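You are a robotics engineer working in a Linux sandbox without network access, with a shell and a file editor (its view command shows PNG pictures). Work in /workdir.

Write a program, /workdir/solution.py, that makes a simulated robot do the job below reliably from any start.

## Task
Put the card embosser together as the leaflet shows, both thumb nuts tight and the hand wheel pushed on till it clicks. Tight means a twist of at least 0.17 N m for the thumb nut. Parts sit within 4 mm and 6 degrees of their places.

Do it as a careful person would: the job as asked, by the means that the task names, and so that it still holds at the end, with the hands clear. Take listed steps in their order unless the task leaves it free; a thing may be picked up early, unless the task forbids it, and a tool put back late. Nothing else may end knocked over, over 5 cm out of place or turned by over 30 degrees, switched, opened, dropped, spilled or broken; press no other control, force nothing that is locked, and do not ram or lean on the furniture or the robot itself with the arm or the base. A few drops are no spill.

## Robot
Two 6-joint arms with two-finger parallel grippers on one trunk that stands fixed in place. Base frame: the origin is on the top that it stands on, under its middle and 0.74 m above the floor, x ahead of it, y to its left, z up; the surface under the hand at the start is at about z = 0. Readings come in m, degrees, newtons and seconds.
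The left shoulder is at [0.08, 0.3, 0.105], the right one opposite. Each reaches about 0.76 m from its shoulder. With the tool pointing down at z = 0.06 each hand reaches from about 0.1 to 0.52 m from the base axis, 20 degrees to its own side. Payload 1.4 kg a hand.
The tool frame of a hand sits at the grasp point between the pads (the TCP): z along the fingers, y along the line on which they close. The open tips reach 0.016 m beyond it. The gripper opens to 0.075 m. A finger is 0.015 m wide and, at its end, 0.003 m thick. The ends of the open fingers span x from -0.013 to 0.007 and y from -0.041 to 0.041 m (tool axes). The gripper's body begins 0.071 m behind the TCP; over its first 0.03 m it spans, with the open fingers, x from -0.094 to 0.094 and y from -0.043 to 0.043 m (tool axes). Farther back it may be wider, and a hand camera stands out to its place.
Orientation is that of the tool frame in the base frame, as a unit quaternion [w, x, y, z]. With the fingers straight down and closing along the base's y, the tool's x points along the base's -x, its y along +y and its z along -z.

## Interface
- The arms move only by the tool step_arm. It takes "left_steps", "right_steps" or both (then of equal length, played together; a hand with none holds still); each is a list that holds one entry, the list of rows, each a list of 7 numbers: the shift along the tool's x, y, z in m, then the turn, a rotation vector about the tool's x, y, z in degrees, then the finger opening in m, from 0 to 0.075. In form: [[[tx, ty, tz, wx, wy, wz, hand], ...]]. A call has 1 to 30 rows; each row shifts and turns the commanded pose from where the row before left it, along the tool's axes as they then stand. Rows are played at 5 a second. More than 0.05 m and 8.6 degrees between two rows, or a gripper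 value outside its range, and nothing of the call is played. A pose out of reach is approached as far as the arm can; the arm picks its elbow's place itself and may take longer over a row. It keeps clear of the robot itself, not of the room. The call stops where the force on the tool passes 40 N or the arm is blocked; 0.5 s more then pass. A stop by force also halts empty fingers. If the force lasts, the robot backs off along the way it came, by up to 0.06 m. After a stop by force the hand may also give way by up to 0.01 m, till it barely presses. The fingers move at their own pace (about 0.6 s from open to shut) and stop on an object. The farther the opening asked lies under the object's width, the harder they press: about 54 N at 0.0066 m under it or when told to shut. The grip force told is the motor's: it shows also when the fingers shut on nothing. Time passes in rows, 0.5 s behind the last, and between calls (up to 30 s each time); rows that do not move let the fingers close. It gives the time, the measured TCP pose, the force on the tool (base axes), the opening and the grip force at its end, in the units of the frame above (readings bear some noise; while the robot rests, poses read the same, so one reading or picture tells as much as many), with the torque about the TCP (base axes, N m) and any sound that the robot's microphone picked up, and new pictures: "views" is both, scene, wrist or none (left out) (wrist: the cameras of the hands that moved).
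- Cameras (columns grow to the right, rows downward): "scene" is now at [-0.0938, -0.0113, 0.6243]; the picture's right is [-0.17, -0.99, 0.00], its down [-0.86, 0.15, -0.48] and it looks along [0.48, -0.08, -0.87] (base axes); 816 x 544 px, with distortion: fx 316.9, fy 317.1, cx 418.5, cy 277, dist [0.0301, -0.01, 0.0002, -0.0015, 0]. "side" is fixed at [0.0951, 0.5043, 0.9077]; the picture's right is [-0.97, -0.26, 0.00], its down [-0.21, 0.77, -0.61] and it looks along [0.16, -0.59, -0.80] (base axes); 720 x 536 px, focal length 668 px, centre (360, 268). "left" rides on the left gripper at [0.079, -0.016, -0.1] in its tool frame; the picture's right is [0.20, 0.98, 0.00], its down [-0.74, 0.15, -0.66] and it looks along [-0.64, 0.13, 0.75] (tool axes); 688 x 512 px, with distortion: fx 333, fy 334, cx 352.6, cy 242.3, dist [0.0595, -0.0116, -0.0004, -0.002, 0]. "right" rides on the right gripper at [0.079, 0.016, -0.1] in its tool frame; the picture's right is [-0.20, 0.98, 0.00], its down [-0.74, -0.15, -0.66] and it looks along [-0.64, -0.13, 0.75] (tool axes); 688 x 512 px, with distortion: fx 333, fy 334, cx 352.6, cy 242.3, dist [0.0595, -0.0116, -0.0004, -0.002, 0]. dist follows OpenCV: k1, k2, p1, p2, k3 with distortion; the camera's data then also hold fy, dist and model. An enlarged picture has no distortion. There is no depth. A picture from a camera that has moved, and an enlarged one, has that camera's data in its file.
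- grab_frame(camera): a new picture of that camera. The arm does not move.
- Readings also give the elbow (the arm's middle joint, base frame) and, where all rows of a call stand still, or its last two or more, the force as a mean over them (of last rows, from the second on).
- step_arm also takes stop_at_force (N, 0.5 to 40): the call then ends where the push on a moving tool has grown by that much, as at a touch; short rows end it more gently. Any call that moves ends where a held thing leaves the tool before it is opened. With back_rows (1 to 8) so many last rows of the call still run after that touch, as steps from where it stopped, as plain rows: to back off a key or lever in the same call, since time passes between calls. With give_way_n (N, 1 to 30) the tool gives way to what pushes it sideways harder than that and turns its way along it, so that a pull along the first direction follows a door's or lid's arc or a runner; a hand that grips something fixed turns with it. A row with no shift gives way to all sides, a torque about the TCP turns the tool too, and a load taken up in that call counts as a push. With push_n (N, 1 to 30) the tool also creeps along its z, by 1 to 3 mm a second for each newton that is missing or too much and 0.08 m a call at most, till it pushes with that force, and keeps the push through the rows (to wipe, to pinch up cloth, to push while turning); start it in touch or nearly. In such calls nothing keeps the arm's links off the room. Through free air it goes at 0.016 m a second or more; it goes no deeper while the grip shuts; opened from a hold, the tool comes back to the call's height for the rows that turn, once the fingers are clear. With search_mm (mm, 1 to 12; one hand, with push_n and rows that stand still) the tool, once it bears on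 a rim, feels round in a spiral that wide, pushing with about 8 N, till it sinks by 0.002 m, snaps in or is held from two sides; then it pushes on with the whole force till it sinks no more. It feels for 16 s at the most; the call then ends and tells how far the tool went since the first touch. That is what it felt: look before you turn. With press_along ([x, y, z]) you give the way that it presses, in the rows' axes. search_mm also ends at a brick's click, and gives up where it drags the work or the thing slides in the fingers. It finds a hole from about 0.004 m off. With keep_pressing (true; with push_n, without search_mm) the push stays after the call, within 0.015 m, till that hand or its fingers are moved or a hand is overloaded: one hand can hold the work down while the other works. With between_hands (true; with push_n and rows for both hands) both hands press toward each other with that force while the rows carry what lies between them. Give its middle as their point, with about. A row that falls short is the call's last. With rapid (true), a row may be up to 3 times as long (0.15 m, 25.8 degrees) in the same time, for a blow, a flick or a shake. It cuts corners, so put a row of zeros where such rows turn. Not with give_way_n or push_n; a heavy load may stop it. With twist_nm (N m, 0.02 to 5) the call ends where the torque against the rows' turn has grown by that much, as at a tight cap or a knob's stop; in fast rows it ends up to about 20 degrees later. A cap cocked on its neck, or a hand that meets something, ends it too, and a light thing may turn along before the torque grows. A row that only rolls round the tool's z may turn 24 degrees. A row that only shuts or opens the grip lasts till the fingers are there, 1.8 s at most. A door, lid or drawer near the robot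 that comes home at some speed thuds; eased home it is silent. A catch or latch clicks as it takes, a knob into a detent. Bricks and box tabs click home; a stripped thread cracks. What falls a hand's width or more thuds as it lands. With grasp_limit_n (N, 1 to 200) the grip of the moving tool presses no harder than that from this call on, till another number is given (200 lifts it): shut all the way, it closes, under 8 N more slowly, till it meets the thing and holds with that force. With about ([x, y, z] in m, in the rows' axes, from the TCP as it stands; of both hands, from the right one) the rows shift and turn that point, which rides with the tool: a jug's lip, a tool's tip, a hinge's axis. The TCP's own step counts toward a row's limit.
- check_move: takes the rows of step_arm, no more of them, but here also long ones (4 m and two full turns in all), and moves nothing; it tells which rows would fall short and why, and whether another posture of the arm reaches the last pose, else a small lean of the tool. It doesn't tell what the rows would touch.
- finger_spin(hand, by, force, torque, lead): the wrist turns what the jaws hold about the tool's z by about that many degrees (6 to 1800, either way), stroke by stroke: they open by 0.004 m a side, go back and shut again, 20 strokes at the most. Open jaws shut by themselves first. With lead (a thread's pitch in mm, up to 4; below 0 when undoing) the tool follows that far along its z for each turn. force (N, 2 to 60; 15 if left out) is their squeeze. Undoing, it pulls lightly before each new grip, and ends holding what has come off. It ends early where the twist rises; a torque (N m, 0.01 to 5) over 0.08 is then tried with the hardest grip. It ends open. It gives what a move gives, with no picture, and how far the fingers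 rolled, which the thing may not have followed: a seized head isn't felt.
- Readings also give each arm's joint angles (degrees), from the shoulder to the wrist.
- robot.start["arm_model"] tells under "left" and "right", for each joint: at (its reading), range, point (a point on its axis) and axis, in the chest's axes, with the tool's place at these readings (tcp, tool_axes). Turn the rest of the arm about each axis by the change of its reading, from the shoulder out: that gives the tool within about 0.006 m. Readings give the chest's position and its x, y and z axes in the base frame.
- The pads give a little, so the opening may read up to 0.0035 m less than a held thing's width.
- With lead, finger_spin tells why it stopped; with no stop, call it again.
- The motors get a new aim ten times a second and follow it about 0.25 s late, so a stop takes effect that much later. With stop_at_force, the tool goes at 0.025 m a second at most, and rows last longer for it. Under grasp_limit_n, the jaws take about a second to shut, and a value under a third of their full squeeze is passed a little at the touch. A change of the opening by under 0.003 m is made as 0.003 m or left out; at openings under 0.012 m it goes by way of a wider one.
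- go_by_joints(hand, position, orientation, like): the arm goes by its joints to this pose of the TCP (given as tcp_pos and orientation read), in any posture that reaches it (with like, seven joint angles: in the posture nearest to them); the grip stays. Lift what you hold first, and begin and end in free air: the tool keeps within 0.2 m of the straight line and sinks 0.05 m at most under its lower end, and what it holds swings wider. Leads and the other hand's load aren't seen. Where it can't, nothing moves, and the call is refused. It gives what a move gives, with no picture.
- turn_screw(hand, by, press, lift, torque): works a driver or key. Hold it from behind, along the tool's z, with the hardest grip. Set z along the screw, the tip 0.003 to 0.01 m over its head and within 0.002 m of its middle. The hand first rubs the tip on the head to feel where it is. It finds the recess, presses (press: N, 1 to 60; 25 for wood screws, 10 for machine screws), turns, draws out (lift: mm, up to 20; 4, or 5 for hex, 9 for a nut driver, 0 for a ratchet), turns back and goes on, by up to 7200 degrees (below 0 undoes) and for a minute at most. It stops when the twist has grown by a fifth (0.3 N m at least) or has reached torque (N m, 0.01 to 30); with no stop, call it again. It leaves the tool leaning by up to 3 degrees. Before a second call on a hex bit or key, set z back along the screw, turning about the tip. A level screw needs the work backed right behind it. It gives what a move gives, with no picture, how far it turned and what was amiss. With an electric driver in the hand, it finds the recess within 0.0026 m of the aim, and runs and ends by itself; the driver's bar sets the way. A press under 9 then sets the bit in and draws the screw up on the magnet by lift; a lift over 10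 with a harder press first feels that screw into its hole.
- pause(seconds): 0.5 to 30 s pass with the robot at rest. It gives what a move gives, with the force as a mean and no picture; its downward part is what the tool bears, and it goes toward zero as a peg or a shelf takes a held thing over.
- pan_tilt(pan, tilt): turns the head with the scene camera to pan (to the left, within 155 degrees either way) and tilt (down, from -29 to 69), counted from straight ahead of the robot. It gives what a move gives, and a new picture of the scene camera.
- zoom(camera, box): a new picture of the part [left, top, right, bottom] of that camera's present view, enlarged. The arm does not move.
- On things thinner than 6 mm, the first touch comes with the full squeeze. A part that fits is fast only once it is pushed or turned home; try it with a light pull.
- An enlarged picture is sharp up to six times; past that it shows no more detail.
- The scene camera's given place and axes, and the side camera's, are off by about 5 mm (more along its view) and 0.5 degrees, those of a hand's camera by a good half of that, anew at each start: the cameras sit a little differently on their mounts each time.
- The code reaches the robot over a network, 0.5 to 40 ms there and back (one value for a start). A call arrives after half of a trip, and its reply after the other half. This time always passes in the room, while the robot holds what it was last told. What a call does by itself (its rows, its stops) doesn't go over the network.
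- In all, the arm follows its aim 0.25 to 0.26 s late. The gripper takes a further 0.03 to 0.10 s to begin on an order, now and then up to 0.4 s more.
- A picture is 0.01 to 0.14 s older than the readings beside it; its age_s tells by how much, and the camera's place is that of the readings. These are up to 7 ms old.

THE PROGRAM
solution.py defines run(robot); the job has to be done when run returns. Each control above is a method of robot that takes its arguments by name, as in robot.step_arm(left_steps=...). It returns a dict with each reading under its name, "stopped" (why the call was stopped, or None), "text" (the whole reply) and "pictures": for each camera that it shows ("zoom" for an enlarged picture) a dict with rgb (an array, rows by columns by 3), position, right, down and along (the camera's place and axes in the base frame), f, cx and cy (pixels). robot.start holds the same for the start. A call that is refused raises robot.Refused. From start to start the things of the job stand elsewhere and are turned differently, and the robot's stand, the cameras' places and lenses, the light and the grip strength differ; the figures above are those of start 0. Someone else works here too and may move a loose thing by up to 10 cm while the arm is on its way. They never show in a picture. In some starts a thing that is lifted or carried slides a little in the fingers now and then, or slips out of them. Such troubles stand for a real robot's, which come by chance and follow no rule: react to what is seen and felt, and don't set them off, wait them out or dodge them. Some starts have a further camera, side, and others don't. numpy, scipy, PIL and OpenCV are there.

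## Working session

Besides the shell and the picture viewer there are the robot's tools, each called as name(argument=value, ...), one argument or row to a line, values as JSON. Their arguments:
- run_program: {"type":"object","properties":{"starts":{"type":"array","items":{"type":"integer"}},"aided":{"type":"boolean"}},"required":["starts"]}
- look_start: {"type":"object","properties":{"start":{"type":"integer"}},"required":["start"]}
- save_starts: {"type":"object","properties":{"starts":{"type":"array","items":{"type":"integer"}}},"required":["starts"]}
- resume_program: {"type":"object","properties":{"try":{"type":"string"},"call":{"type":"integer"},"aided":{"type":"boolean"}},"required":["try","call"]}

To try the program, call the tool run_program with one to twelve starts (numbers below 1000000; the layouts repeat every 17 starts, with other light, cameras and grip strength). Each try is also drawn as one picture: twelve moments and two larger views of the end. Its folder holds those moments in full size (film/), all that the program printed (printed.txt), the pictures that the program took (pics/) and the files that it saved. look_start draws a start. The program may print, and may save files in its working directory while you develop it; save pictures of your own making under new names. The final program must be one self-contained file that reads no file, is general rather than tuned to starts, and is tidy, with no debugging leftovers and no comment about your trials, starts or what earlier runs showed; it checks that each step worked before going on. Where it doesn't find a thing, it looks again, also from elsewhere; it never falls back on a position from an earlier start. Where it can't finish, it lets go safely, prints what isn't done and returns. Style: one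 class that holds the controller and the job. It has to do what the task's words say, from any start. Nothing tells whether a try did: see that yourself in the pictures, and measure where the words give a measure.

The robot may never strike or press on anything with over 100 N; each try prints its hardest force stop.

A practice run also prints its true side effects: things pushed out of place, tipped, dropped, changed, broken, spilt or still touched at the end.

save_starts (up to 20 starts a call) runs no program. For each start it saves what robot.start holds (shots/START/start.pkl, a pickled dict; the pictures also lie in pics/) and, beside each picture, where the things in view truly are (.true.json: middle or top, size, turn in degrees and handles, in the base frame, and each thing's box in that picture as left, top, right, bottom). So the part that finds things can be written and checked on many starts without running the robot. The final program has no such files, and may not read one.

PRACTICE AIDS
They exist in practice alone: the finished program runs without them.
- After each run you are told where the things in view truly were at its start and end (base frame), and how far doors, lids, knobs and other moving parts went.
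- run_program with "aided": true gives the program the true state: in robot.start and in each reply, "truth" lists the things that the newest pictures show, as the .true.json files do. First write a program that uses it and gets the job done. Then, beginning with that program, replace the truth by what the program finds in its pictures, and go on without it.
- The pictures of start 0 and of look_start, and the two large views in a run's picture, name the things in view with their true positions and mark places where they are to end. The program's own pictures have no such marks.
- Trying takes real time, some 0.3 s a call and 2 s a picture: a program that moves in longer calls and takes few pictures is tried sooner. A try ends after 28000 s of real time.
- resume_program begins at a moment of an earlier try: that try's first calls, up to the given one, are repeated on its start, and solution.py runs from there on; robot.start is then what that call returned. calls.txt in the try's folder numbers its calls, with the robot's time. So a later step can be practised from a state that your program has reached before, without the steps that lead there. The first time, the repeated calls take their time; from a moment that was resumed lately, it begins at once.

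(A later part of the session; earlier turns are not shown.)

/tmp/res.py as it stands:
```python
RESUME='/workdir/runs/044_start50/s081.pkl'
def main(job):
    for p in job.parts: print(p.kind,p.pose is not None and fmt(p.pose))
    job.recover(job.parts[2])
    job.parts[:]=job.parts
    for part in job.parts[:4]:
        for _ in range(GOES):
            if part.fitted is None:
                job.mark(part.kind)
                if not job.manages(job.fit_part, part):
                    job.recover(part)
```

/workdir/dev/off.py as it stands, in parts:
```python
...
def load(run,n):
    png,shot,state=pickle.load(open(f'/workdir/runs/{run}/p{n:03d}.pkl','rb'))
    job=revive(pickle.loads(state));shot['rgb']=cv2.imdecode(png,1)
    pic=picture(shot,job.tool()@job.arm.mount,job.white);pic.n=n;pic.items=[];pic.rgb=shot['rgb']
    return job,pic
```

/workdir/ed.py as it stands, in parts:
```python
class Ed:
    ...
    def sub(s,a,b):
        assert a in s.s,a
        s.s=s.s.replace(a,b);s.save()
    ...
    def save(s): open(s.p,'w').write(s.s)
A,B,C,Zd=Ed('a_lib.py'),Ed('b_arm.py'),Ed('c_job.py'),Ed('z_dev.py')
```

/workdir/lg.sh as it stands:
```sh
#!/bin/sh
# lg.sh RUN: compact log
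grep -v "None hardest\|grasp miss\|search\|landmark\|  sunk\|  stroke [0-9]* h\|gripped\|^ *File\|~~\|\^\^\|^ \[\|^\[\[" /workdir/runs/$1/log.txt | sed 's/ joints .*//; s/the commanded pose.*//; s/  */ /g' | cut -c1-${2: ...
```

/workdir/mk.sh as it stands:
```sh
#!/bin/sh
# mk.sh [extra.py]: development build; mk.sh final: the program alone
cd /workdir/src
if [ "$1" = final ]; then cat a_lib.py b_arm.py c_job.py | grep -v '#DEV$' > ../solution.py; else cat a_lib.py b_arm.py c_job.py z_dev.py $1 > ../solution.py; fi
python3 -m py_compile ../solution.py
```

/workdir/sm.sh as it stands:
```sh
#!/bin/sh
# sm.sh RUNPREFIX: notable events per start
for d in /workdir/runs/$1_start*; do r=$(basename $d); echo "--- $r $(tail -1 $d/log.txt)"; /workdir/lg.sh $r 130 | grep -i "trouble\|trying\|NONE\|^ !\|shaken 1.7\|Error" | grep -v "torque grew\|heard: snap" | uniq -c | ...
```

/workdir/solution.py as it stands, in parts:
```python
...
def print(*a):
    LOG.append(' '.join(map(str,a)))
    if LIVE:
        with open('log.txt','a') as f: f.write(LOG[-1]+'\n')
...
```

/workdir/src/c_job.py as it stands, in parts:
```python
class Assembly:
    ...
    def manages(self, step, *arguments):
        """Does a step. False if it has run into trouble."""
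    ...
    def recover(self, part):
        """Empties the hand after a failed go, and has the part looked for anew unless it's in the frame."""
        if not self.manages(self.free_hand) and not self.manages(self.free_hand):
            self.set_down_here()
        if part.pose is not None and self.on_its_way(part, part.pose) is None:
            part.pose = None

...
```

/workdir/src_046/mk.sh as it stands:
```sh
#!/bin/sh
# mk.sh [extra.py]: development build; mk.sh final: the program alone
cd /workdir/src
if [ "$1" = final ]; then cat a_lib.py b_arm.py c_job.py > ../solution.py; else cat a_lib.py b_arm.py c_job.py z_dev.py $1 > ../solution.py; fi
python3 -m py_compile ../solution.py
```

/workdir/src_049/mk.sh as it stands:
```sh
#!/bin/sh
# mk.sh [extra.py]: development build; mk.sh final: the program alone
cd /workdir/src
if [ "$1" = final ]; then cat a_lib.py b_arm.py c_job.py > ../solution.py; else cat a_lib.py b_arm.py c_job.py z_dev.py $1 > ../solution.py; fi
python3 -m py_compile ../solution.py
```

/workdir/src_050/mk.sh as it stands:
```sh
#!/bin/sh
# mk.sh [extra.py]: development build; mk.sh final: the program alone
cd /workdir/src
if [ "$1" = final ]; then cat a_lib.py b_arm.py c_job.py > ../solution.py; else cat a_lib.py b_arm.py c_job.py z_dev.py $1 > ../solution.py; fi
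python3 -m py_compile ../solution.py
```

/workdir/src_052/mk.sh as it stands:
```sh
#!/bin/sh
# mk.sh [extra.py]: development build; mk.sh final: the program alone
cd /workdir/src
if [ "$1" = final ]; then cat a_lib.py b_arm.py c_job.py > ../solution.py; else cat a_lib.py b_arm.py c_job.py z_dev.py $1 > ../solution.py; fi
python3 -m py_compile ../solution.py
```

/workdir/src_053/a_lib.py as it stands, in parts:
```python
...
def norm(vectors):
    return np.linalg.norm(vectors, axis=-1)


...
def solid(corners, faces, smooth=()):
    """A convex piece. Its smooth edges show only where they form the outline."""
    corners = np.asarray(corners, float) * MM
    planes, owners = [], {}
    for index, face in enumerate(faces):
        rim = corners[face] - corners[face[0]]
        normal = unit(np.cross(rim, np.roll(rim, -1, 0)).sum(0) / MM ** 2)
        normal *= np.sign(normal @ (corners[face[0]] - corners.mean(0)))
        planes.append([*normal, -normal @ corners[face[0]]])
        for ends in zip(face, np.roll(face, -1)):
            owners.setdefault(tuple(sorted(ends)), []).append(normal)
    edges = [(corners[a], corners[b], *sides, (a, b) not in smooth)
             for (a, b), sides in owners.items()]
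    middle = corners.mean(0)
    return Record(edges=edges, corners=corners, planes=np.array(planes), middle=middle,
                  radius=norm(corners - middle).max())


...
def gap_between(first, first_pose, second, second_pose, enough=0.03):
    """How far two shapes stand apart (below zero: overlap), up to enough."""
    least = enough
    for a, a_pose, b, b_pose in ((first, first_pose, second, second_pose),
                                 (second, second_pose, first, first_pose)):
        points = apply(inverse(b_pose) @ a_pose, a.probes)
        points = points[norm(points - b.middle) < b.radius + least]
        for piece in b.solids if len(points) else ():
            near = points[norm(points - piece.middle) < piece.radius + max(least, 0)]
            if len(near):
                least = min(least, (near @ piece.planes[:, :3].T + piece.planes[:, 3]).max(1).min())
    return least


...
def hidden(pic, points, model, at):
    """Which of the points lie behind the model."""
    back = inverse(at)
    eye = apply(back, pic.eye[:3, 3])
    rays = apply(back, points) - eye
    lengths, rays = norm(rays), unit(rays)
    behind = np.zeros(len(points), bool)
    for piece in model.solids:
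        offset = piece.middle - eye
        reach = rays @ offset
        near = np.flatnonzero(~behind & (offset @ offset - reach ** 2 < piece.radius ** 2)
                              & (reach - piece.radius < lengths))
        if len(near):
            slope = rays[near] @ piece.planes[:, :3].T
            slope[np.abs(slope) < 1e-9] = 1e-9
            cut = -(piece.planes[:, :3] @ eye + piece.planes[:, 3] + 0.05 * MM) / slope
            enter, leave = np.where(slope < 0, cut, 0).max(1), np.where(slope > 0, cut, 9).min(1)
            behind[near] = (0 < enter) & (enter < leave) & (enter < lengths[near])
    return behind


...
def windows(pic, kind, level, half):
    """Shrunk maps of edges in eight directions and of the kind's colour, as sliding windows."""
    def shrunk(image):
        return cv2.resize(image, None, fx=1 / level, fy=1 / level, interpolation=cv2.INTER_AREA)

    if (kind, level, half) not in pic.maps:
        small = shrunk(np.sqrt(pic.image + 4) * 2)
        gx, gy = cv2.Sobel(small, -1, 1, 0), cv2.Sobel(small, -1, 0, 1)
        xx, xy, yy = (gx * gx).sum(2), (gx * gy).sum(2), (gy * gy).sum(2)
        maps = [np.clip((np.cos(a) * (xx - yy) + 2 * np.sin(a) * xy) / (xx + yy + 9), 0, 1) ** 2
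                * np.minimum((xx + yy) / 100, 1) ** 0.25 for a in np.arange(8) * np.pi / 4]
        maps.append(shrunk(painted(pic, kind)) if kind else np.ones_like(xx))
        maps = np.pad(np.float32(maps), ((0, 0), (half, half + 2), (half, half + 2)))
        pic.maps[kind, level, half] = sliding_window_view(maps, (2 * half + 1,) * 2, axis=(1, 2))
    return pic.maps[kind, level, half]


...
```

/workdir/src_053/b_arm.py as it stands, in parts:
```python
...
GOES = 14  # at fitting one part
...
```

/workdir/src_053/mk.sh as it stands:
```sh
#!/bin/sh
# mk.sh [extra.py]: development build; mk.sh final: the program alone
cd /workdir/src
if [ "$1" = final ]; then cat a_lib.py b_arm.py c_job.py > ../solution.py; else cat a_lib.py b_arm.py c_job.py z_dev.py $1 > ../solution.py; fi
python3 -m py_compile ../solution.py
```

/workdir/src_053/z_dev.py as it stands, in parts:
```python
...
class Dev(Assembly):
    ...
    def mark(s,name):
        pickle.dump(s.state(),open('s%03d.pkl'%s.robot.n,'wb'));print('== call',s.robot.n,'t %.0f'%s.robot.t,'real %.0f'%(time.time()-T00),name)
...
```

```bash
cd /workdir && cat res.sh; ls dev/x*.py | tail -8; cat dev/x60.py 2>/dev/null | head -20
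```

```text
#!/bin/sh
# res.sh RUN CALL [extra.py]
cd /workdir/src
printf "RESUME='/workdir/runs/$1/s%03d.pkl'\n" $2 > /tmp/res.py
[ -n "$3" ] && cat $3 >> /tmp/res.py
../mk.sh /tmp/res.py
dev/x1.py
dev/x2.py
dev/x3.py
dev/x4.py
dev/x5.py
dev/x6.py
dev/x60.py
dev/x61.py
def where(): return int(os.getcwd().split('start')[-1].split('/')[0].split('_')[0])
def tumble(job,part,lie):
    for x,y in SPOTS:
        spot=job.site@shift(x,y,0)
        plan=job.choose_grip(part,part.pose,lambda g:job.ease_set_down(part,spot,lie,g),KINDS[part.kind].spare)
        print('  tumble plan %.1f'%plan.ease)
        if plan.ease>0: break
    else: return False
    for _ in range(3):
        if job.take(part,plan):
            job.put_down(part,plan.there);print('  tumbled',part.pose is not None and fmt(part.pose),'wanted',fmt(plan.there));return True
        if part.pose is None: job.survey([part],True)
        plan=job.choose_grip(part,part.pose,lambda g:job.ease_set_down(part,spot,lie,g),KINDS[part.kind].spare)
def right(job,part):
    for go in range(6):
        job.mark('right '+part.kind)
        try:
            if part.pose is None: job.survey([part],True)
            if part.pose is None: print('NOT FOUND');continue
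            plan=job.seating_for(part,part,part.pose);print('  direct %.1f'%plan.ease,fmt(part.pose),'up',part.pose[2,:3])
```

```bash
cd /workdir && cat > dev/x62.py <<'E'
def main(job):
    for part in job.parts[:5]:
        for _ in range(GOES):
            if part.fitted is None:
                job.mark(part.kind)
                if not job.manages(job.fit_part, part): job.recover(part)
E
./res.sh 053_start173 115 /workdir/dev/x62.py
```

```text
(no output)
```

resume_program(
  try="053_start173",
  call=115,
)

```text
start 173: the program ran to its end; ended at 424 s after 69 calls; force stops 0; side effects: none; picture: runs/054_start173/film.png
truly, at the start (base frame, m): rubber roller middle [0.395, -0.267, 0.022], turned -170.0 degrees; fluted roller middle [0.459, -0.266, 0.022], turned -170.0 degrees; bearing block middle [0.275, -0.305, 0.016], turned -80.0 degrees; pressure block middle [0.228, -0.313, 0.015], turned -80.0 degrees; bearing block middle [0.282, -0.349, 0.016], turned -80.0 degrees; pressure block middle [0.236, -0.357, 0.015], turned -80.0 degrees; bridge plate middle [0.323, -0.244, 0.018], turned -80.0 degrees; feed table middle [0.229, -0.229, 0.03], turned -80.0 degrees; thumb nut middle [0.292, -0.394, 0.013], turned -80.0 degrees; thumb nut middle [0.243, -0.403, 0.013], turned -80.0 degrees; hand wheel middle [0.345, -0.37, 0.032], turned 10.0 degrees; parts board middle [0.348, -0.28, 0.007], turned -80.0 degrees; tie ribbon middle [0.364, 0.105, 0.001]; leaflet middle [0.634, -0.27, 0.133], turned -90.0 degrees; leaflet middle [0.634, 0.16, 0.133], turned -90.0 degrees; leaflet middle [0.634, 0.59, 0.133], turned -90.0 degrees
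truly, at the end (base frame, m): rubber roller middle [0.38, -0.056, 0.046], turned 0.0 degrees; fluted roller middle [0.38, -0.066, 0.078], turned -180.0 degrees; bearing block middle [0.38, -0.005, 0.062], turned -90.0 degrees; pressure block middle [0.228, -0.313, 0.015], turned -80.0 degrees; bearing block middle [0.38, -0.125, 0.062], turned -90.0 degrees; pressure block middle [0.236, -0.357, 0.015], turned -80.0 degrees; bridge plate middle [0.323, -0.244, 0.018], turned -80.0 degrees; feed table middle [0.326, -0.066, 0.038], turned -90.0 degrees; thumb nut middle [0.292, -0.394, 0.013], turned -80.0 degrees; thumb nut middle [0.242, -0.403, 0.013], turned -80.0 degrees; hand wheel middle [0.344, -0.37, 0.032], turned 10.0 degrees; tie ribbon middle [0.364, 0.105, 0.001]; parts board middle [0.347, -0.28, 0.007], turned -80.0 degrees; leaflet middle [0.634, -0.27, 0.133], turned -90.0 degrees; leaflet middle [0.634, 0.16, 0.133], turned -90.0 degrees; leaflet middle [0.634, 0.59, 0.133], turned -90.0 degrees
== call 184 t 424 real 84 end unfitted ['pressure block', 'pressure block']
```

```bash
cd /workdir && ./mk.sh final && wc solution.py && awk 'length>120{print FILENAME": "FNR": "length}' solution.py; python3 -m pyflakes solution.py 2>&1 | head; python3 -m pycodestyle --max-line-length=120 solution.py 2>&1 | head; python3 - <<'E'
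import ast,re,collections
s=open('solution.py').read();t=ast.parse(s)
names=[n.name for n in ast.walk(t) if isinstance(n,ast.FunctionDef)]+[x.id for n in t.body if isinstance(n,ast.Assign) for tg in n.targets for x in ast.walk(tg) if isinstance(x,ast.Name)]
for n in names:
    c=len(re.findall(r'\b'+n+r'\b',s))
    if c<2: print('unused',n)
for f in ast.walk(t):
    if isinstance(f,ast.FunctionDef):
        st={x.id for x in ast.walk(f) if isinstance(x,ast.Name) and isinstance(x.ctx,ast.Store)}|{a.arg for a in f.args.args}
        ld={x.id for x in ast.walk(f) if isinstance(x,ast.Name) and isinstance(x.ctx,ast.Load)}
        u=st-ld-{'_'}
        if u: print(f.name,u)
attrs=collections.Counter(x.attr for x in ast.walk(t) if isinstance(x,ast.Attribute) and isinstance(x.ctx,ast.Load))
kw={k.arg for c in ast.walk(t) if isinstance(c,ast.Call) and getattr(c.func,'id','')=='Record' for k in c.keywords}|{x.attr for x in ast.walk(t) if isinstance(x,ast.Attribute) and isinstance(x.ctx,ast.Store)}
print([k for k in kw if not attrs[k]])
E
grep -n "print(" solution.py
```

```text
 1838 11229 92280 solution.py
python3.13: No module named pyflakes
python3.13: No module named pycodestyle
unused __init__
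solid {'index'}
[]
1798:            print(f'Trouble: {trouble}.')
1834:        print(f"Not fitted: {', '.join(left)}." if left else 'The embosser is together.')
```

```bash
cd /workdir && cat > /tmp/e.py <<'E'
from ed import *
A.sub("    for index, face in enumerate(faces):","    for face in faces:")
A.sub("""            near = points[norm(points - piece.middle) < piece.radius + max(least, 0)]
            if len(near):
                least = min(least, (near @ piece""","""            close = points[norm(points - piece.middle) < piece.radius + max(least, 0)]
            if len(close):
                least = min(least, (close @ piece""")
A.sub("""        near = np.flatnonzero(~behind & (offset @ offset - reach ** 2 < piece.radius ** 2)
                              & (reach - piece.radius < lengths))
        if len(near):
            slope = rays[near] @""","""        close = np.flatnonzero(~behind & (offset @ offset - reach ** 2 < piece.radius ** 2)
                               & (reach - piece.radius < lengths))
        if len(close):
            slope = rays[close] @""")
A.sub("behind[near] = (0 < enter) & (enter < leave) & (enter < lengths[near])","behind[close] = (0 < enter) & (enter < leave) & (enter < lengths[close])")
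A.sub("""        small = shrunk(np.sqrt(pic.image + 4) * 2)
        gx, gy = cv2.Sobel(small, -1, 1, 0), cv2.Sobel(small, -1, 0, 1)""","""        image = shrunk(np.sqrt(pic.image + 4) * 2)
        gx, gy = cv2.Sobel(image, -1, 1, 0), cv2.Sobel(image, -1, 0, 1)""")
B.s=B.s.replace('lines_','hinges');B.save()
E
python3 /tmp/e.py && grep -n "hinges" src/b_arm.py && ./mk.sh
```

```text
34:    axes, place, hinges = np.eye(3), np.zeros(3), []
36:        hinges.append((axes @ axis, axes @ point + place))
38:        place = hinges[-1][1] - axes @ point
40:    along, through = np.array(hinges).transpose(1, 0, 2)
```

run_program(
  starts=[178,179,180,181,182,183,184,185,186,187,188,189],
)

```text
start 178: the program ran to its end; ended at 1648 s after 593 calls; force stops 0; side effects: none; picture: runs/055_start178/film.png
truly, at the start (base frame, m): rubber roller middle [0.391, -0.275, 0.022], turned -171.0 degrees; fluted roller middle [0.455, -0.275, 0.022], turned -171.0 degrees; bearing block middle [0.27, -0.311, 0.016], turned -81.0 degrees; pressure block middle [0.223, -0.318, 0.015], turned -81.0 degrees; bearing block middle [0.277, -0.356, 0.016], turned -81.0 degrees; pressure block middle [0.23, -0.363, 0.015], turned -81.0 degrees; bridge plate middle [0.319, -0.251, 0.018], turned -81.0 degrees; feed table middle [0.226, -0.235, 0.03], turned -81.0 degrees; thumb nut middle [0.286, -0.401, 0.013], turned -81.0 degrees; thumb nut middle [0.236, -0.409, 0.013], turned -81.0 degrees; hand wheel middle [0.339, -0.377, 0.032], turned 9.0 degrees; parts board middle [0.343, -0.288, 0.007], turned -81.0 degrees; tie ribbon middle [0.364, 0.105, 0.001]; leaflet middle [0.634, -0.27, 0.133], turned -90.0 degrees; leaflet middle [0.634, 0.16, 0.133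], turned -90.0 degrees; leaflet middle [0.634, 0.59, 0.133], turned -90.0 degrees
truly, at the end (base frame, m): rubber roller middle [0.38, -0.056, 0.046], turned -180.0 degrees; fluted roller middle [0.38, -0.064, 0.078], turned 180.0 degrees; bearing block middle [0.38, -0.125, 0.062], turned -90.0 degrees; pressure block middle [0.38, -0.005, 0.093], turned -90.0 degrees; bearing block middle [0.38, -0.005, 0.062], turned -90.0 degrees; pressure block middle [0.38, -0.125, 0.093], turned -90.0 degrees; bridge plate middle [0.38, -0.065, 0.106], turned -90.0 degrees; feed table middle [0.326, -0.065, 0.038], turned -90.0 degrees; thumb nut middle [0.363, -0.125, 0.117], turned -101.0 degrees; thumb nut middle [0.397, -0.005, 0.117], turned -56.0 degrees; hand wheel middle [0.38, 0.016, 0.046], turned -180.0 degrees; tie ribbon middle [0.364, 0.105, 0.001]; parts board middle [0.342, -0.288, 0.007], turned -81.0 degrees; leaflet middle [0.634, 0.59, 0.133], turned -90.0 degrees; leaflet middle [0.634, 0.16, 0.133], turned -90.0 degrees; leaflet middle [0.634, -0.27, 0.133], turned -90.0 degrees
== call 593 t 1648 real 948 end unfitted []

start 179: the program ran to its end; ended at 1822 s after 688 calls; force stops 0; side effects: none; picture: runs/055_start179/film.png
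truly, at the start (base frame, m): rubber roller middle [0.404, -0.273, 0.022], turned -180.0 degrees; fluted roller middle [0.467, -0.283, 0.022], turned -180.0 degrees; bearing block middle [0.279, -0.291, 0.016], turned -90.0 degrees; pressure block middle [0.232, -0.291, 0.015], turned -90.0 degrees; bearing block middle [0.279, -0.336, 0.016], turned -90.0 degrees; pressure block middle [0.232, -0.336, 0.015], turned -90.0 degrees; bridge plate middle [0.337, -0.239, 0.018], turned -90.0 degrees; feed table middle [0.246, -0.209, 0.03], turned -90.0 degrees; thumb nut middle [0.282, -0.382, 0.013], turned -90.0 degrees; thumb nut middle [0.232, -0.382, 0.013], turned -90.0 degrees; hand wheel middle [0.338, -0.367, 0.032], turned 0.0 degrees; parts board middle [0.355, -0.279, 0.007], turned -90.0 degrees; tie ribbon middle [0.364, 0.105, 0.001]; leaflet middle [0.634, -0.27, 0.133], turned -90.0 degrees; leaflet middle [0.634, 0.16, 0.133], turned -90.0 degrees; leaflet middle [0.634, 0.59, 0.133], turned -90.0 degrees
truly, at the end (base frame, m): rubber roller middle [0.38, -0.056, 0.046], turned -180.0 degrees; fluted roller middle [0.38, -0.067, 0.078], turned 180.0 degrees; bearing block middle [0.38, -0.125, 0.062], turned -90.0 degrees; pressure block middle [0.38, -0.005, 0.093], turned -90.0 degrees; bearing block middle [0.38, -0.005, 0.062], turned -90.0 degrees; pressure block middle [0.38, -0.125, 0.093], turned -90.0 degrees; bridge plate middle [0.38, -0.064, 0.106], turned -90.0 degrees; feed table middle [0.326, -0.065, 0.038], turned -90.0 degrees; thumb nut middle [0.363, -0.125, 0.117], turned -106.0 degrees; thumb nut middle [0.397, -0.005, 0.117], turned -127.0 degrees; hand wheel middle [0.38, 0.016, 0.046], turned -180.0 degrees; tie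 ribbon middle [0.364, 0.105, 0.001]; parts board middle [0.355, -0.279, 0.007], turned -90.0 degrees; leaflet middle [0.634, 0.59, 0.133], turned -90.0 degrees; leaflet middle [0.634, 0.16, 0.133], turned -90.0 degrees; leaflet middle [0.634, -0.27, 0.133], turned -90.0 degrees
== call 688 t 1822 real 1037 end unfitted []

start 180: the program ran to its end; ended at 1660 s after 603 calls; force stops 0; side effects: none; picture: runs/055_start180/film.png
truly, at the start (base frame, m): rubber roller middle [0.399, -0.281, 0.022], turned -167.0 degrees; fluted roller middle [0.462, -0.277, 0.022], turned -167.0 degrees; bearing block middle [0.281, -0.327, 0.016], turned -77.0 degrees; pressure block middle [0.235, -0.338, 0.015], turned -77.0 degrees; bearing block middle [0.291, -0.371, 0.016], turned -77.0 degrees; pressure block middle [0.245, -0.382, 0.015], turned -77.0 degrees; bridge plate middle [0.325, -0.263, 0.018], turned -77.0 degrees; feed table middle [0.231, -0.255, 0.03], turned -77.0 degrees; thumb nut middle [0.304, -0.415, 0.013], turned -77.0 degrees; thumb nut middle [0.255, -0.427, 0.013], turned -77.0 degrees; hand wheel middle [0.355, -0.387, 0.032], turned 13.0 degrees; parts board middle [0.352, -0.298, 0.007], turned -77.0 degrees; tie ribbon middle [0.364, 0.105, 0.001]; leaflet middle [0.634, -0.27, 0.133], turned -90.0 degrees; leaflet middle [0.634, 0.16, 0.133], turned -90.0 degrees; leaflet middle [0.634, 0.59, 0.133], turned -90.0 degrees
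truly, at the end (base frame, m): rubber roller middle [0.38, -0.056, 0.046], turned 180.0 degrees; fluted roller middle [0.38, -0.064, 0.078], turned 180.0 degrees; bearing block middle [0.38, -0.005, 0.062], turned -90.0 degrees; pressure block middle [0.38, -0.005, 0.093], turned -90.0 degrees; bearing block middle [0.38, -0.125, 0.062], turned -90.0 degrees; pressure block middle [0.38, -0.125, 0.093], turned -90.0 degrees; bridge plate middle [0.38, -0.064, 0.106], turned -90.0 degrees; feed table middle [0.326, -0.065, 0.038], turned -90.0 degrees; thumb nut middle [0.363, -0.125, 0.117], turned -110.0 degrees; thumb nut middle [0.397, -0.005, 0.117], turned -22.0 degrees; hand wheel middle [0.38, 0.016, 0.046], turned 180.0 degrees; tie ribbon middle [0.364, 0.105, 0.001]; parts board middle [0.352, -0.298, 0.007], turned -77.0 degrees; leaflet middle [0.634, 0.59, 0.133], turned -90.0 degrees; leaflet middle [0.634, 0.16, 0.133], turned -90.0 degrees; leaflet middle [0.634, -0.27, 0.133], turned -90.0 degrees
== call 603 t 1660 real 962 end unfitted []

start 181: the program ran to its end; ended at 1781 s after 670 calls; force stops 0; side effects: none; picture: runs/055_start181/film.png
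truly, at the start (base frame, m): rubber roller middle [0.383, -0.305, 0.022], turned 171.0 degrees; fluted roller middle [0.443, -0.325, 0.022], turned 171.0 degrees; bearing block middle [0.257, -0.301, 0.016], turned -99.0 degrees; pressure block middle [0.21, -0.294, 0.015], turned -99.0 degrees; bearing block middle [0.249, -0.346, 0.016], turned -99.0 degrees; pressure block middle [0.203, -0.338, 0.015], turned -99.0 degrees; bridge plate middle [0.322, -0.26, 0.018], turned -99.0 degrees; feed table middle [0.238, -0.215, 0.03], turned -99.0 degrees; thumb nut middle [0.244, -0.391, 0.013], turned -99.0 degrees; thumb nut middle [0.194, -0.383, 0.013], turned -99.0 degrees; hand wheel middle [0.301, -0.386, 0.032], turned -9.0 degrees; parts board middle [0.333, -0.302, 0.007], turned -99.0 degrees; tie ribbon middle [0.364, 0.105, 0.001]; leaflet middle [0.634, -0.27, 0.133], turned -90.0 degrees; leaflet middle [0.634, 0.16, 0.133], turned -90.0 degrees; leaflet middle [0.634, 0.59, 0.133], turned -90.0 degrees
truly, at the end (base frame, m): rubber roller middle [0.38, -0.056, 0.046], turned 0.0 degrees; fluted roller middle [0.38, -0.067, 0.078], turned -180.0 degrees; bearing block middle [0.38, -0.125, 0.062], turned -90.0 degrees; pressure block middle [0.38, -0.125, 0.093], turned -90.0 degrees; bearing block middle [0.38, -0.005, 0.062], turned -90.0 degrees; pressure block middle [0.38, -0.005, 0.093], turned -90.0 degrees; bridge plate middle [0.38, -0.064, 0.106], turned -91.0 degrees; feed table middle [0.326, -0.066, 0.038], turned -90.0 degrees; thumb nut middle [0.363, -0.125, 0.117], turned -119.0 degrees; thumb nut middle [0.397, -0.005, 0.117], turned -130.0 degrees; hand wheel middle [0.38, 0.016, 0.046], turned -180.0 degrees; tie ribbon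 middle [0.364, 0.105, 0.001]; parts board middle [0.333, -0.302, 0.007], turned -99.0 degrees; leaflet middle [0.634, 0.59, 0.133], turned -90.0 degrees; leaflet middle [0.634, 0.16, 0.133], turned -90.0 degrees; leaflet middle [0.634, -0.27, 0.133], turned -90.0 degrees
== call 670 t 1781 real 1012 end unfitted []

start 182: the program ran to its end; ended at 1781 s after 652 calls; force stops 0; side effects: none; picture: runs/055_start182/film.png
truly, at the start (base frame, m): rubber roller middle [0.412, -0.283, 0.022], turned 178.0 degrees; fluted roller middle [0.475, -0.295, 0.022], turned 178.0 degrees; bearing block middle [0.287, -0.295, 0.016], turned -92.0 degrees; pressure block middle [0.24, -0.293, 0.015], turned -92.0 degrees; bearing block middle [0.285, -0.339, 0.016], turned -92.0 degrees; pressure block middle [0.238, -0.338, 0.015], turned -92.0 degrees; bridge plate middle [0.347, -0.245, 0.018], turned -92.0 degrees; feed table middle [0.258, -0.211, 0.03], turned -92.0 degrees; thumb nut middle [0.285, -0.386, 0.013], turned -92.0 degrees; thumb nut middle [0.235, -0.383, 0.013], turned -92.0 degrees; hand wheel middle [0.341, -0.373, 0.032], turned -2.0 degrees; parts board middle [0.363, -0.286, 0.007], turned -92.0 degrees; tie ribbon middle [0.364, 0.105, 0.001]; leaflet middle [0.634, -0.27, 0.133], turned -90.0 degrees; leaflet middle [0.634, 0.16, 0.133], turned -90.0 degrees; leaflet middle [0.634, 0.59, 0.133], turned -90.0 degrees
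truly, at the end (base frame, m): rubber roller middle [0.38, -0.056, 0.046], turned -180.0 degrees; fluted roller middle [0.38, -0.067, 0.078], turned 180.0 degrees; bearing block middle [0.38, -0.125, 0.062], turned -90.0 degrees; pressure block middle [0.38, -0.125, 0.093], turned -90.0 degrees; bearing block middle [0.38, -0.005, 0.062], turned -89.0 degrees; pressure block middle [0.38, -0.005, 0.093], turned -90.0 degrees; bridge plate middle [0.38, -0.064, 0.106], turned -90.0 degrees; feed table middle [0.326, -0.066, 0.038], turned -90.0 degrees; thumb nut middle [0.363, -0.125, 0.117], turned -111.0 degrees; thumb nut middle [0.397, -0.005, 0.117], turned -126.0 degrees; hand wheel middle [0.38, 0.016, 0.046], turned -180.0 degrees; tie ribbon middle [0.364, 0.105, 0.001]; parts board middle [0.362, -0.286, 0.007], turned -92.0 degrees; leaflet middle [0.634, 0.59, 0.133], turned -90.0 degrees; leaflet middle [0.634, 0.16, 0.133], turned -90.0 degrees; leaflet middle [0.634, -0.27, 0.133], turned -90.0 degrees
== call 652 t 1781 real 1027 end unfitted []

start 183: the program ran to its end; ended at 1868 s after 677 calls; force stops 0; side effects: none; picture: runs/055_start183/film.png
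truly, at the start (base frame, m): rubber roller middle [0.371, -0.221, 0.022], turned -179.0 degrees; fluted roller middle [0.434, -0.23, 0.022], turned -179.0 degrees; bearing block middle [0.246, -0.239, 0.016], turned -89.0 degrees; pressure block middle [0.199, -0.24, 0.015], turned -89.0 degrees; bearing block middle [0.247, -0.284, 0.016], turned -89.0 degrees; pressure block middle [0.2, -0.285, 0.015], turned -89.0 degrees; bridge plate middle [0.304, -0.187, 0.018], turned -89.0 degrees; feed table middle [0.213, -0.158, 0.03], turned -89.0 degrees; thumb nut middle [0.249, -0.33, 0.013], turned -89.0 degrees; thumb nut middle [0.199, -0.331, 0.013], turned -89.0 degrees; hand wheel middle [0.305, -0.315, 0.032], turned 1.0 degrees; parts board middle [0.322, -0.226, 0.007], turned -89.0 degrees; leaflet middle [0.584, -0.22, 0.133], turned -90.0 degrees; tie ribbon middle [0.314, 0.155, 0.001]; leaflet middle [0.584, 0.21, 0.133], turned -90.0 degrees; leaflet middle [0.584, 0.64, 0.133], turned -90.0 degrees
truly, at the end (base frame, m): rubber roller middle [0.33, -0.006, 0.046], turned 0.0 degrees; fluted roller middle [0.33, -0.016, 0.078], turned 180.0 degrees; bearing block middle [0.33, -0.075, 0.062], turned -90.0 degrees; pressure block middle [0.33, -0.075, 0.093], turned -90.0 degrees; bearing block middle [0.33, 0.045, 0.062], turned -90.0 degrees; pressure block middle [0.33, 0.045, 0.093], turned -90.0 degrees; bridge plate middle [0.33, -0.014, 0.106], turned -90.0 degrees; feed table middle [0.276, -0.015, 0.038], turned -90.0 degrees; thumb nut middle [0.313, -0.075, 0.117], turned -142.0 degrees; thumb nut middle [0.347, 0.045, 0.117], turned -26.0 degrees; hand wheel middle [0.33, 0.066, 0.046], turned -180.0 degrees; tie ribbon middle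 [0.314, 0.155, 0.001]; leaflet middle [0.584, 0.21, 0.133], turned -90.0 degrees; parts board middle [0.323, -0.226, 0.007], turned -89.0 degrees; leaflet middle [0.584, 0.64, 0.133], turned -90.0 degrees; leaflet middle [0.584, -0.22, 0.133], turned -90.0 degrees
== call 677 t 1868 real 1060 end unfitted []

start 184: the program ran to its end; ended at 1886 s after 700 calls; force stops 0; side effects: none; picture: runs/055_start184/film.png
truly, at the start (base frame, m): rubber roller middle [0.37, -0.283, 0.022], turned -179.0 degrees; fluted roller middle [0.433, -0.291, 0.022], turned -179.0 degrees; bearing block middle [0.245, -0.303, 0.016], turned -89.0 degrees; pressure block middle [0.198, -0.304, 0.015], turned -89.0 degrees; bearing block middle [0.246, -0.348, 0.016], turned -89.0 degrees; pressure block middle [0.199, -0.349, 0.015], turned -89.0 degrees; bridge plate middle [0.302, -0.249, 0.018], turned -89.0 degrees; feed table middle [0.211, -0.222, 0.03], turned -89.0 degrees; thumb nut middle [0.249, -0.394, 0.013], turned -89.0 degrees; thumb nut middle [0.199, -0.395, 0.013], turned -89.0 degrees; hand wheel middle [0.305, -0.377, 0.032], turned 1.0 degrees; parts board middle [0.321, -0.289, 0.007], turned -89.0 degrees; leaflet middle [0.584, -0.22, 0.133], turned -90.0 degrees; tie ribbon middle [0.314, 0.155, 0.001]; leaflet middle [0.584, 0.21, 0.133], turned -90.0 degrees; leaflet middle [0.584, 0.64, 0.133], turned -90.0 degrees
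truly, at the end (base frame, m): rubber roller middle [0.33, -0.006, 0.046], turned 0.0 degrees; fluted roller middle [0.33, -0.017, 0.078], turned -180.0 degrees; bearing block middle [0.33, 0.045, 0.062], turned -90.0 degrees; pressure block middle [0.33, 0.045, 0.093], turned 90.0 degrees; bearing block middle [0.33, -0.075, 0.062], turned -90.0 degrees; pressure block middle [0.33, -0.075, 0.093], turned 90.0 degrees; bridge plate middle [0.331, -0.015, 0.106], turned -90.0 degrees; feed table middle [0.276, -0.016, 0.038], turned -90.0 degrees; thumb nut middle [0.313, -0.075, 0.117], turned 175.0 degrees; thumb nut middle [0.347, 0.045, 0.117], turned 26.0 degrees; hand wheel middle [0.33, 0.066, 0.046], turned 180.0 degrees; tie ribbon middle [0.314, 0.155, 0.001]; leaflet middle [0.584, 0.21, 0.133], turned -90.0 degrees; leaflet middle [0.584, 0.64, 0.133], turned -90.0 degrees; parts board middle [0.321, -0.289, 0.007], turned -89.0 degrees; leaflet middle [0.584, -0.22, 0.133], turned -90.0 degrees
== call 700 t 1886 real 1083 end unfitted []

start 185: the program ran to its end; ended at 1735 s after 622 calls; force stops 0; side effects: none; picture: runs/055_start185/film.png
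truly, at the start (base frame, m): rubber roller middle [0.406, -0.321, 0.022], turned 179.0 degrees; fluted roller middle [0.468, -0.331, 0.022], turned 179.0 degrees; bearing block middle [0.28, -0.336, 0.016], turned -91.0 degrees; pressure block middle [0.233, -0.335, 0.015], turned -91.0 degrees; bearing block middle [0.28, -0.381, 0.016], turned -91.0 degrees; pressure block middle [0.233, -0.38, 0.015], turned -91.0 degrees; bridge plate middle [0.339, -0.285, 0.018], turned -91.0 degrees; feed table middle [0.249, -0.254, 0.03], turned -91.0 degrees; thumb nut middle [0.281, -0.427, 0.013], turned -91.0 degrees; thumb nut middle [0.231, -0.426, 0.013], turned -91.0 degrees; hand wheel middle [0.337, -0.413, 0.032], turned -1.0 degrees; parts board middle [0.356, -0.325, 0.007], turned -91.0 degrees; tie ribbon middle [0.364, 0.105, 0.001]; leaflet middle [0.634, -0.27, 0.133], turned -90.0 degrees; leaflet middle [0.634, 0.16, 0.133], turned -90.0 degrees; leaflet middle [0.634, 0.59, 0.133], turned -90.0 degrees
truly, at the end (base frame, m): rubber roller middle [0.38, -0.056, 0.046], turned 180.0 degrees; fluted roller middle [0.38, -0.067, 0.078], turned -180.0 degrees; bearing block middle [0.38, -0.125, 0.062], turned -90.0 degrees; pressure block middle [0.38, -0.005, 0.093], turned -90.0 degrees; bearing block middle [0.38, -0.005, 0.062], turned -90.0 degrees; pressure block middle [0.38, -0.125, 0.093], turned -90.0 degrees; bridge plate middle [0.38, -0.064, 0.106], turned -91.0 degrees; feed table middle [0.326, -0.065, 0.038], turned -90.0 degrees; thumb nut middle [0.397, -0.005, 0.117], turned 160.0 degrees; thumb nut middle [0.363, -0.125, 0.117], turned 147.0 degrees; hand wheel middle [0.38, 0.016, 0.046], turned 180.0 degrees; tie ribbon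 middle [0.364, 0.105, 0.001]; leaflet middle [0.634, 0.59, 0.133], turned -90.0 degrees; parts board middle [0.356, -0.325, 0.007], turned -91.0 degrees; leaflet middle [0.634, 0.16, 0.133], turned -90.0 degrees; leaflet middle [0.634, -0.27, 0.133], turned -90.0 degrees
== call 622 t 1735 real 992 end unfitted []

start 186: the program ran to its end; ended at 1760 s after 634 calls; force stops 0; side effects: none; picture: runs/055_start186/film.png
truly, at the start (base frame, m): rubber roller middle [0.413, -0.316, 0.022], turned -179.0 degrees; fluted roller middle [0.476, -0.325, 0.022], turned -179.0 degrees; bearing block middle [0.288, -0.335, 0.016], turned -89.0 degrees; pressure block middle [0.241, -0.336, 0.015], turned -89.0 degrees; bearing block middle [0.289, -0.38, 0.016], turned -89.0 degrees; pressure block middle [0.242, -0.381, 0.015], turned -89.0 degrees; bridge plate middle [0.345, -0.282, 0.018], turned -89.0 degrees; feed table middle [0.255, -0.254, 0.03], turned -89.0 degrees; thumb nut middle [0.291, -0.426, 0.013], turned -89.0 degrees; thumb nut middle [0.241, -0.427, 0.013], turned -89.0 degrees; hand wheel middle [0.347, -0.41, 0.032], turned 1.0 degrees; parts board middle [0.364, -0.322, 0.007], turned -89.0 degrees; tie ribbon middle [0.364, 0.105, 0.001]; leaflet middle [0.634, -0.27, 0.133], turned -90.0 degrees; leaflet middle [0.634, 0.16, 0.133], turned -90.0 degrees; leaflet middle [0.634, 0.59, 0.133], turned -90.0 degrees
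truly, at the end (base frame, m): rubber roller middle [0.38, -0.056, 0.046], turned 0.0 degrees; fluted roller middle [0.38, -0.063, 0.078], turned 180.0 degrees; bearing block middle [0.38, -0.125, 0.062], turned -90.0 degrees; pressure block middle [0.38, -0.005, 0.093], turned -90.0 degrees; bearing block middle [0.38, -0.005, 0.062], turned -90.0 degrees; pressure block middle [0.38, -0.125, 0.093], turned -90.0 degrees; bridge plate middle [0.38, -0.065, 0.106], turned -91.0 degrees; feed table middle [0.326, -0.065, 0.038], turned -90.0 degrees; thumb nut middle [0.397, -0.005, 0.117], turned 159.0 degrees; thumb nut middle [0.363, -0.125, 0.117], turned 149.0 degrees; hand wheel middle [0.38, 0.016, 0.046], turned 180.0 degrees; tie ribbon middle [0.364, 0.105, 0.001]; parts board middle [0.363, -0.322, 0.007], turned -89.0 degrees; leaflet middle [0.634, 0.59, 0.133], turned -90.0 degrees; leaflet middle [0.634, 0.16, 0.133], turned -90.0 degrees; leaflet middle [0.634, -0.27, 0.133], turned -90.0 degrees
== call 634 t 1760 real 1020 end unfitted []

start 187: the program ran to its end; ended at 1680 s after 612 calls; force stops 0; side effects: none; picture: runs/055_start187/film.png
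truly, at the start (base frame, m): rubber roller middle [0.409, -0.305, 0.022], turned 172.0 degrees; fluted roller middle [0.47, -0.324, 0.022], turned 172.0 degrees; bearing block middle [0.282, -0.304, 0.016], turned -98.0 degrees; pressure block middle [0.236, -0.297, 0.015], turned -98.0 degrees; bearing block middle [0.276, -0.348, 0.016], turned -98.0 degrees; pressure block middle [0.229, -0.341, 0.015], turned -98.0 degrees; bridge plate middle [0.347, -0.261, 0.018], turned -98.0 degrees; feed table middle [0.263, -0.218, 0.03], turned -98.0 degrees; thumb nut middle [0.271, -0.394, 0.013], turned -98.0 degrees; thumb nut middle [0.222, -0.387, 0.013], turned -98.0 degrees; hand wheel middle [0.329, -0.387, 0.032], turned -8.0 degrees; parts board middle [0.359, -0.303, 0.007], turned -98.0 degrees; tie ribbon middle [0.364, 0.105, 0.001]; leaflet middle [0.634, -0.27, 0.133], turned -90.0 degrees; leaflet middle [0.634, 0.16, 0.133], turned -90.0 degrees; leaflet middle [0.634, 0.59, 0.133], turned -90.0 degrees
truly, at the end (base frame, m): rubber roller middle [0.38, -0.056, 0.046], turned 180.0 degrees; fluted roller middle [0.38, -0.064, 0.078], turned 180.0 degrees; bearing block middle [0.38, -0.125, 0.062], turned -90.0 degrees; pressure block middle [0.38, -0.125, 0.093], turned -90.0 degrees; bearing block middle [0.38, -0.005, 0.062], turned -90.0 degrees; pressure block middle [0.38, -0.005, 0.093], turned -90.0 degrees; bridge plate middle [0.381, -0.064, 0.106], turned -90.0 degrees; feed table middle [0.326, -0.065, 0.038], turned -90.0 degrees; thumb nut middle [0.397, -0.005, 0.117], turned 33.0 degrees; thumb nut middle [0.363, -0.125, 0.117], turned -132.0 degrees; hand wheel middle [0.38, 0.016, 0.046], turned 180.0 degrees; tie ribbon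 middle [0.364, 0.105, 0.001]; parts board middle [0.359, -0.303, 0.007], turned -98.0 degrees; leaflet middle [0.634, 0.59, 0.133], turned -90.0 degrees; leaflet middle [0.634, 0.16, 0.133], turned -90.0 degrees; leaflet middle [0.634, -0.27, 0.133], turned -90.0 degrees
== call 612 t 1680 real 962 end unfitted []

start 188: the program ran to its end; ended at 1725 s after 629 calls; force stops 0; side effects: none; picture: runs/055_start188/film.png
truly, at the start (base frame, m): rubber roller middle [0.406, -0.261, 0.022], turned -179.0 degrees; fluted roller middle [0.469, -0.27, 0.022], turned -179.0 degrees; bearing block middle [0.281, -0.28, 0.016], turned -89.0 degrees; pressure block middle [0.234, -0.281, 0.015], turned -89.0 degrees; bearing block middle [0.281, -0.325, 0.016], turned -89.0 degrees; pressure block middle [0.234, -0.326, 0.015], turned -89.0 degrees; bridge plate middle [0.338, -0.227, 0.018], turned -89.0 degrees; feed table middle [0.247, -0.199, 0.03], turned -89.0 degrees; thumb nut middle [0.284, -0.371, 0.013], turned -89.0 degrees; thumb nut middle [0.234, -0.372, 0.013], turned -89.0 degrees; hand wheel middle [0.34, -0.355, 0.032], turned 1.0 degrees; parts board middle [0.356, -0.267, 0.007], turned -89.0 degrees; tie ribbon middle [0.364, 0.105, 0.001]; leaflet middle [0.634, -0.27, 0.133], turned -90.0 degrees; leaflet middle [0.634, 0.16, 0.133], turned -90.0 degrees; leaflet middle [0.634, 0.59, 0.133], turned -90.0 degrees
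truly, at the end (base frame, m): rubber roller middle [0.38, -0.056, 0.046], turned 0.0 degrees; fluted roller middle [0.38, -0.067, 0.078], turned -180.0 degrees; bearing block middle [0.38, -0.125, 0.062], turned -90.0 degrees; pressure block middle [0.38, -0.125, 0.093], turned -90.0 degrees; bearing block middle [0.38, -0.005, 0.062], turned -90.0 degrees; pressure block middle [0.38, -0.005, 0.093], turned -90.0 degrees; bridge plate middle [0.381, -0.064, 0.106], turned -90.0 degrees; feed table middle [0.326, -0.065, 0.038], turned -90.0 degrees; thumb nut middle [0.363, -0.125, 0.117], turned -109.0 degrees; thumb nut middle [0.397, -0.005, 0.117], turned -125.0 degrees; hand wheel middle [0.38, 0.016, 0.046], turned 180.0 degrees; tie ribbon middle [0.364, 0.105, 0.001]; parts board middle [0.356, -0.267, 0.007], turned -89.0 degrees; leaflet middle [0.634, 0.59, 0.133], turned -90.0 degrees; leaflet middle [0.634, 0.16, 0.133], turned -90.0 degrees; leaflet middle [0.634, -0.27, 0.133], turned -90.0 degrees
== call 629 t 1725 real 995 end unfitted []

start 189: the program ran to its end; ended at 2137 s after 816 calls; force stops 0; side effects: none; picture: runs/055_start189/film.png
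truly, at the start (base frame, m): rubber roller middle [0.351, -0.272, 0.022], turned -173.0 degrees; fluted roller middle [0.415, -0.273, 0.022], turned -173.0 degrees; bearing block middle [0.229, -0.305, 0.016], turned -83.0 degrees; pressure block middle [0.182, -0.311, 0.015], turned -83.0 degrees; bearing block middle [0.235, -0.349, 0.016], turned -83.0 degrees; pressure block middle [0.188, -0.355, 0.015], turned -83.0 degrees; bridge plate middle [0.28, -0.246, 0.018], turned -83.0 degrees; feed table middle [0.187, -0.228, 0.03], turned -83.0 degrees; thumb nut middle [0.243, -0.395, 0.013], turned -83.0 degrees; thumb nut middle [0.193, -0.401, 0.013], turned -83.0 degrees; hand wheel middle [0.296, -0.373, 0.032], turned 7.0 degrees; parts board middle [0.303, -0.283, 0.007], turned -83.0 degrees; leaflet middle [0.584, -0.22, 0.133], turned -90.0 degrees; tie ribbon middle [0.314, 0.155, 0.001]; leaflet middle [0.584, 0.21, 0.133], turned -90.0 degrees; leaflet middle [0.584, 0.64, 0.133], turned -90.0 degrees
truly, at the end (base frame, m): rubber roller middle [0.33, -0.006, 0.046], turned 0.0 degrees; fluted roller middle [0.33, -0.017, 0.078], turned -180.0 degrees; bearing block middle [0.33, 0.045, 0.062], turned 90.0 degrees; pressure block middle [0.33, 0.045, 0.093], turned 90.0 degrees; bearing block middle [0.33, -0.075, 0.062], turned -90.0 degrees; pressure block middle [0.33, -0.075, 0.093], turned 90.0 degrees; bridge plate middle [0.33, -0.014, 0.106], turned -91.0 degrees; feed table middle [0.276, -0.015, 0.038], turned -90.0 degrees; thumb nut middle [0.313, -0.075, 0.117], turned -21.0 degrees; thumb nut middle [0.347, 0.045, 0.117], turned -3.0 degrees; hand wheel middle [0.33, 0.066, 0.046], turned 180.0 degrees; tie ribbon middle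 [0.314, 0.155, 0.001]; leaflet middle [0.584, 0.21, 0.133], turned -90.0 degrees; leaflet middle [0.584, 0.64, 0.133], turned -90.0 degrees; parts board middle [0.303, -0.283, 0.007], turned -83.0 degrees; leaflet middle [0.584, -0.22, 0.133], turned -90.0 degrees
== call 816 t 2137 real 1252 end unfitted []
```

```bash
cd /workdir && cp -r src src_055 && ./sm.sh 055 | cut -c1-200 | head -60; grep -h "stopped after" runs/055_*/log.txt | awk '{print $3}' | tr '\n' ' '; grep -h "  final" runs/055_*/log.txt | awk '{printf "%.1f ",$2}'
```

```text
--- 055_start178 == call 593 t 1648 real 948 end

--- 055_start179 == call 688 t 1822 real 1037 end
shaken 1.7 in -1.6;shaken 1.7 in 0.2;

--- 055_start180 == call 603 t 1660 real 962 end

--- 055_start181 == call 670 t 1781 real 1012 end
shaken 1.7 in 0.7;

--- 055_start182 == call 652 t 1781 real 1027 end
see 111 bearing block NONE;! 270 step_arm stopped in row 5 (right hand): the held thing left the tool; ;Trouble: the bridge plate has left the fingers.;see 275 bridge plate NONE;placed 275 None;see 27

--- 055_start183 == call 677 t 1868 real 1060 end

--- 055_start184 == call 700 t 1886 real 1083 end

--- 055_start185 == call 622 t 1735 real 992 end

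--- 055_start186 == call 634 t 1760 real 1020 end

--- 055_start187 == call 612 t 1680 real 962 end
see 250 thumb nut NONE;see 252 thumb nut NONE;

--- 055_start188 == call 629 t 1725 real 995 end
see 586 hand wheel NONE;

--- 055_start189 == call 816 t 2137 real 1252 end
! 311 step_arm stopped in row 6 (right hand): the held thing left the tool; ;Trouble: the bridge plate has left the fingers.;see 316 bridge plate NONE;placed 316 None;see 316 bridge plate NONE;placed 

43 11 44 13 51 16 46 13 54 19 44 14 37 4 50 18 31 22 46 10 26 25 27 4 63 29 29 30 3 31 4 45 11 51 14 46 12 50 14 48 14 37 6 28 4 56 19 41 10 47 12 36 5 0.5 0.3 0.5 0.3 0.5 0.3 0.5 0.4 0.7 0.7 0.3 -0.1 0.6 0.5 0.8 0.2 1.0 0.4 0.6 0.2 0.8 0.5 0.2 0.2 
```

```bash
cd /workdir && grep -h "stopped after" runs/055_start17[89]/log.txt runs/055_start18[0-3]/log.txt; grep -h -B1 "stopped after" runs/055_start178/log.txt | cut -c1-330; grep -l -i "crack" runs/05*/log.txt
```

```text
  stopped after 43 [0.0, -0.05, -0.14]
  stopped after 11 [-0.05, -0.06, -0.32]
  stopped after 44 [0.08, 0.12, -0.33]
  stopped after 13 [-0.02, 0.2, -0.26]
  stopped after 51 [-0.02, -0.02, -0.17]
  stopped after 16 [0.0, 0.08, -0.05]
  stopped after 46 [0.0, 0.0, -0.05]
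  stopped after 13 [-0.01, -0.01, -0.22]
  stopped after 54 [-0.02, -0.04, -0.14]
  stopped after 19 [0.01, -0.02, -0.24]
  stopped after 44 [0.06, 0.17, -0.07]
  stopped after 14 [0.03, 0.28, -0.25]
  stopped after 37 [-0.07, -0.1, -0.06]
  stopped after 4 [0.01, 0.04, -0.17]
  stopped after 50 [0.13, 0.24, -0.04]
  stopped after 18 [0.07, 0.07, -0.34]
  stopped after 31 [0.03, 0.02, -0.15]
  stopped after 22 [0.05, 0.03, -0.29]
  stopped after 46 [0.02, 0.03, -0.08]
  stopped after 10 [0.03, -0.03, -0.07]
  stopped after 26 [-0.03, -0.11, -0.07]
  stopped after 25 [0.05, -0.01, -0.33]
  stopped after 27 [0.0, 0.02, -0.33]
  stopped after 4 [0.0, -0.05, -0.25]
  stopped after 63 [0.07, 0.25, -0.23]
  stopped after 29 [0.03, 0.01, -0.21]
  stopped after 29 [0.1, 0.15, -0.26]
  stopped after 30 [0.08, 0.14, -0.29]
  stopped after 3 [0.02, 0.18, -0.2]
  ! 395 step_arm stopped in row 10 (right hand): the torque grew by the amount asked; the commanded pose is now the measured one stopped in row 10 (right hand): the torque grew by the amount asked; the commanded pose is now the measured one
  stopped after 43 [0.0, -0.05, -0.14]
--
  ! 401 step_arm stopped in row 5 (right hand): the torque grew by the amount asked; the commanded pose is now the measured one stopped in row 5 (right hand): the torque grew by the amount asked; the commanded pose is now the measured one
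  stopped after 11 [-0.05, -0.06, -0.32]
--
  ! 544 step_arm stopped in row 11 (right hand): the torque grew by the amount asked; the commanded pose is now the measured one stopped in row 11 (right hand): the torque grew by the amount asked; the commanded pose is now the measured one
  stopped after 44 [0.08, 0.12, -0.33]
--
  ! 550 step_arm stopped in row 4 (right hand): the torque grew by the amount asked; the commanded pose is now the measured one stopped in row 4 (right hand): the torque grew by the amount asked; the commanded pose is now the measured one
  stopped after 13 [-0.02, 0.2, -0.26]
```

```bash
cd /workdir && grep -l "moment" dev/*.py *.py 2>/dev/null; ls dev | tr '\n' ' '; grep -n "== call\|stopped after\|final" runs/055_start182/log.txt | tail -14; python3 - <<'E'
import json,glob
f=sorted(glob.glob('shots/1/pics/*.true.json'))[0]
d=json.load(open(f));print([x for x in (d if isinstance(d,list) else d.get('things',d)) if 'nut' in str(x)][:1])
E
```

```text
dev/t6.py
dev/t61.py
dev/x4.py
solution.py
F1.pkl W0.pkl calib.py cover.pkl dbg.py dbg2.py e1.py e2.py e3.py e4.py e5.py frameviews.pkl init1.pkl kin.py models0.py models1.py mv0.py ob.pkl off.py partviews.pkl t1.py t10.py t11.py t12.py t13.py t14.py t15.py t16.py t17.py t18.py t19.py t2.py t20.py t21.py t22.py t23.py t24.py t25.py t26.py t3.py t30.py t31.py t32.py t33.py t34.py t4.py t40.py t41.py t42.py t43.py t44.py t45.py t46.py t47.py t48.py t49.py t5.py t50.py t51.py t52.py t53.py t54.py t55.py t56.py t57.py t58.py t59.py t6.py t60.py t61.py t62.py t7.py t70.py t71.py t72.py t73.py t74.py t75.py t76.py t77.py t8.py t80.py t81.py t82.py t83.py t84.py t85.py t86.py t87.py t9.py vis.py x1.py x2.py x3.py x4.py x5.py x6.py x60.py x61.py x62.py 111:== call 204 t 484 real 441 pressure block
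118:== call 224 t 520 real 459 pressure block
136:== call 261 t 614 real 519 bridge plate
144:== call 274 t 638 real 529 bridge plate
175:== call 311 t 723 real 596 thumb nut
197:  stopped after 31 [0.03, 0.02, -0.15]
200:  stopped after 22 [0.05, 0.03, -0.29]
202:  final 0.7096958035780337
206:== call 459 t 1187 real 777 thumb nut
229:  stopped after 46 [0.02, 0.03, -0.08]
232:  stopped after 10 [0.03, -0.03, -0.07]
234:  final 0.7145395231543256
238:== call 615 t 1667 real 960 hand wheel
258:== call 652 t 1781 real 1027 end
[{'name': 'thumb nut', 'centre': [0.284, -0.371, 0.013], 'size': [0.025, 0.024, 0.014], 'yaw': -89.0, 'tilt': 0, 'foot_top_z': [0.006, 0.02]}]
```

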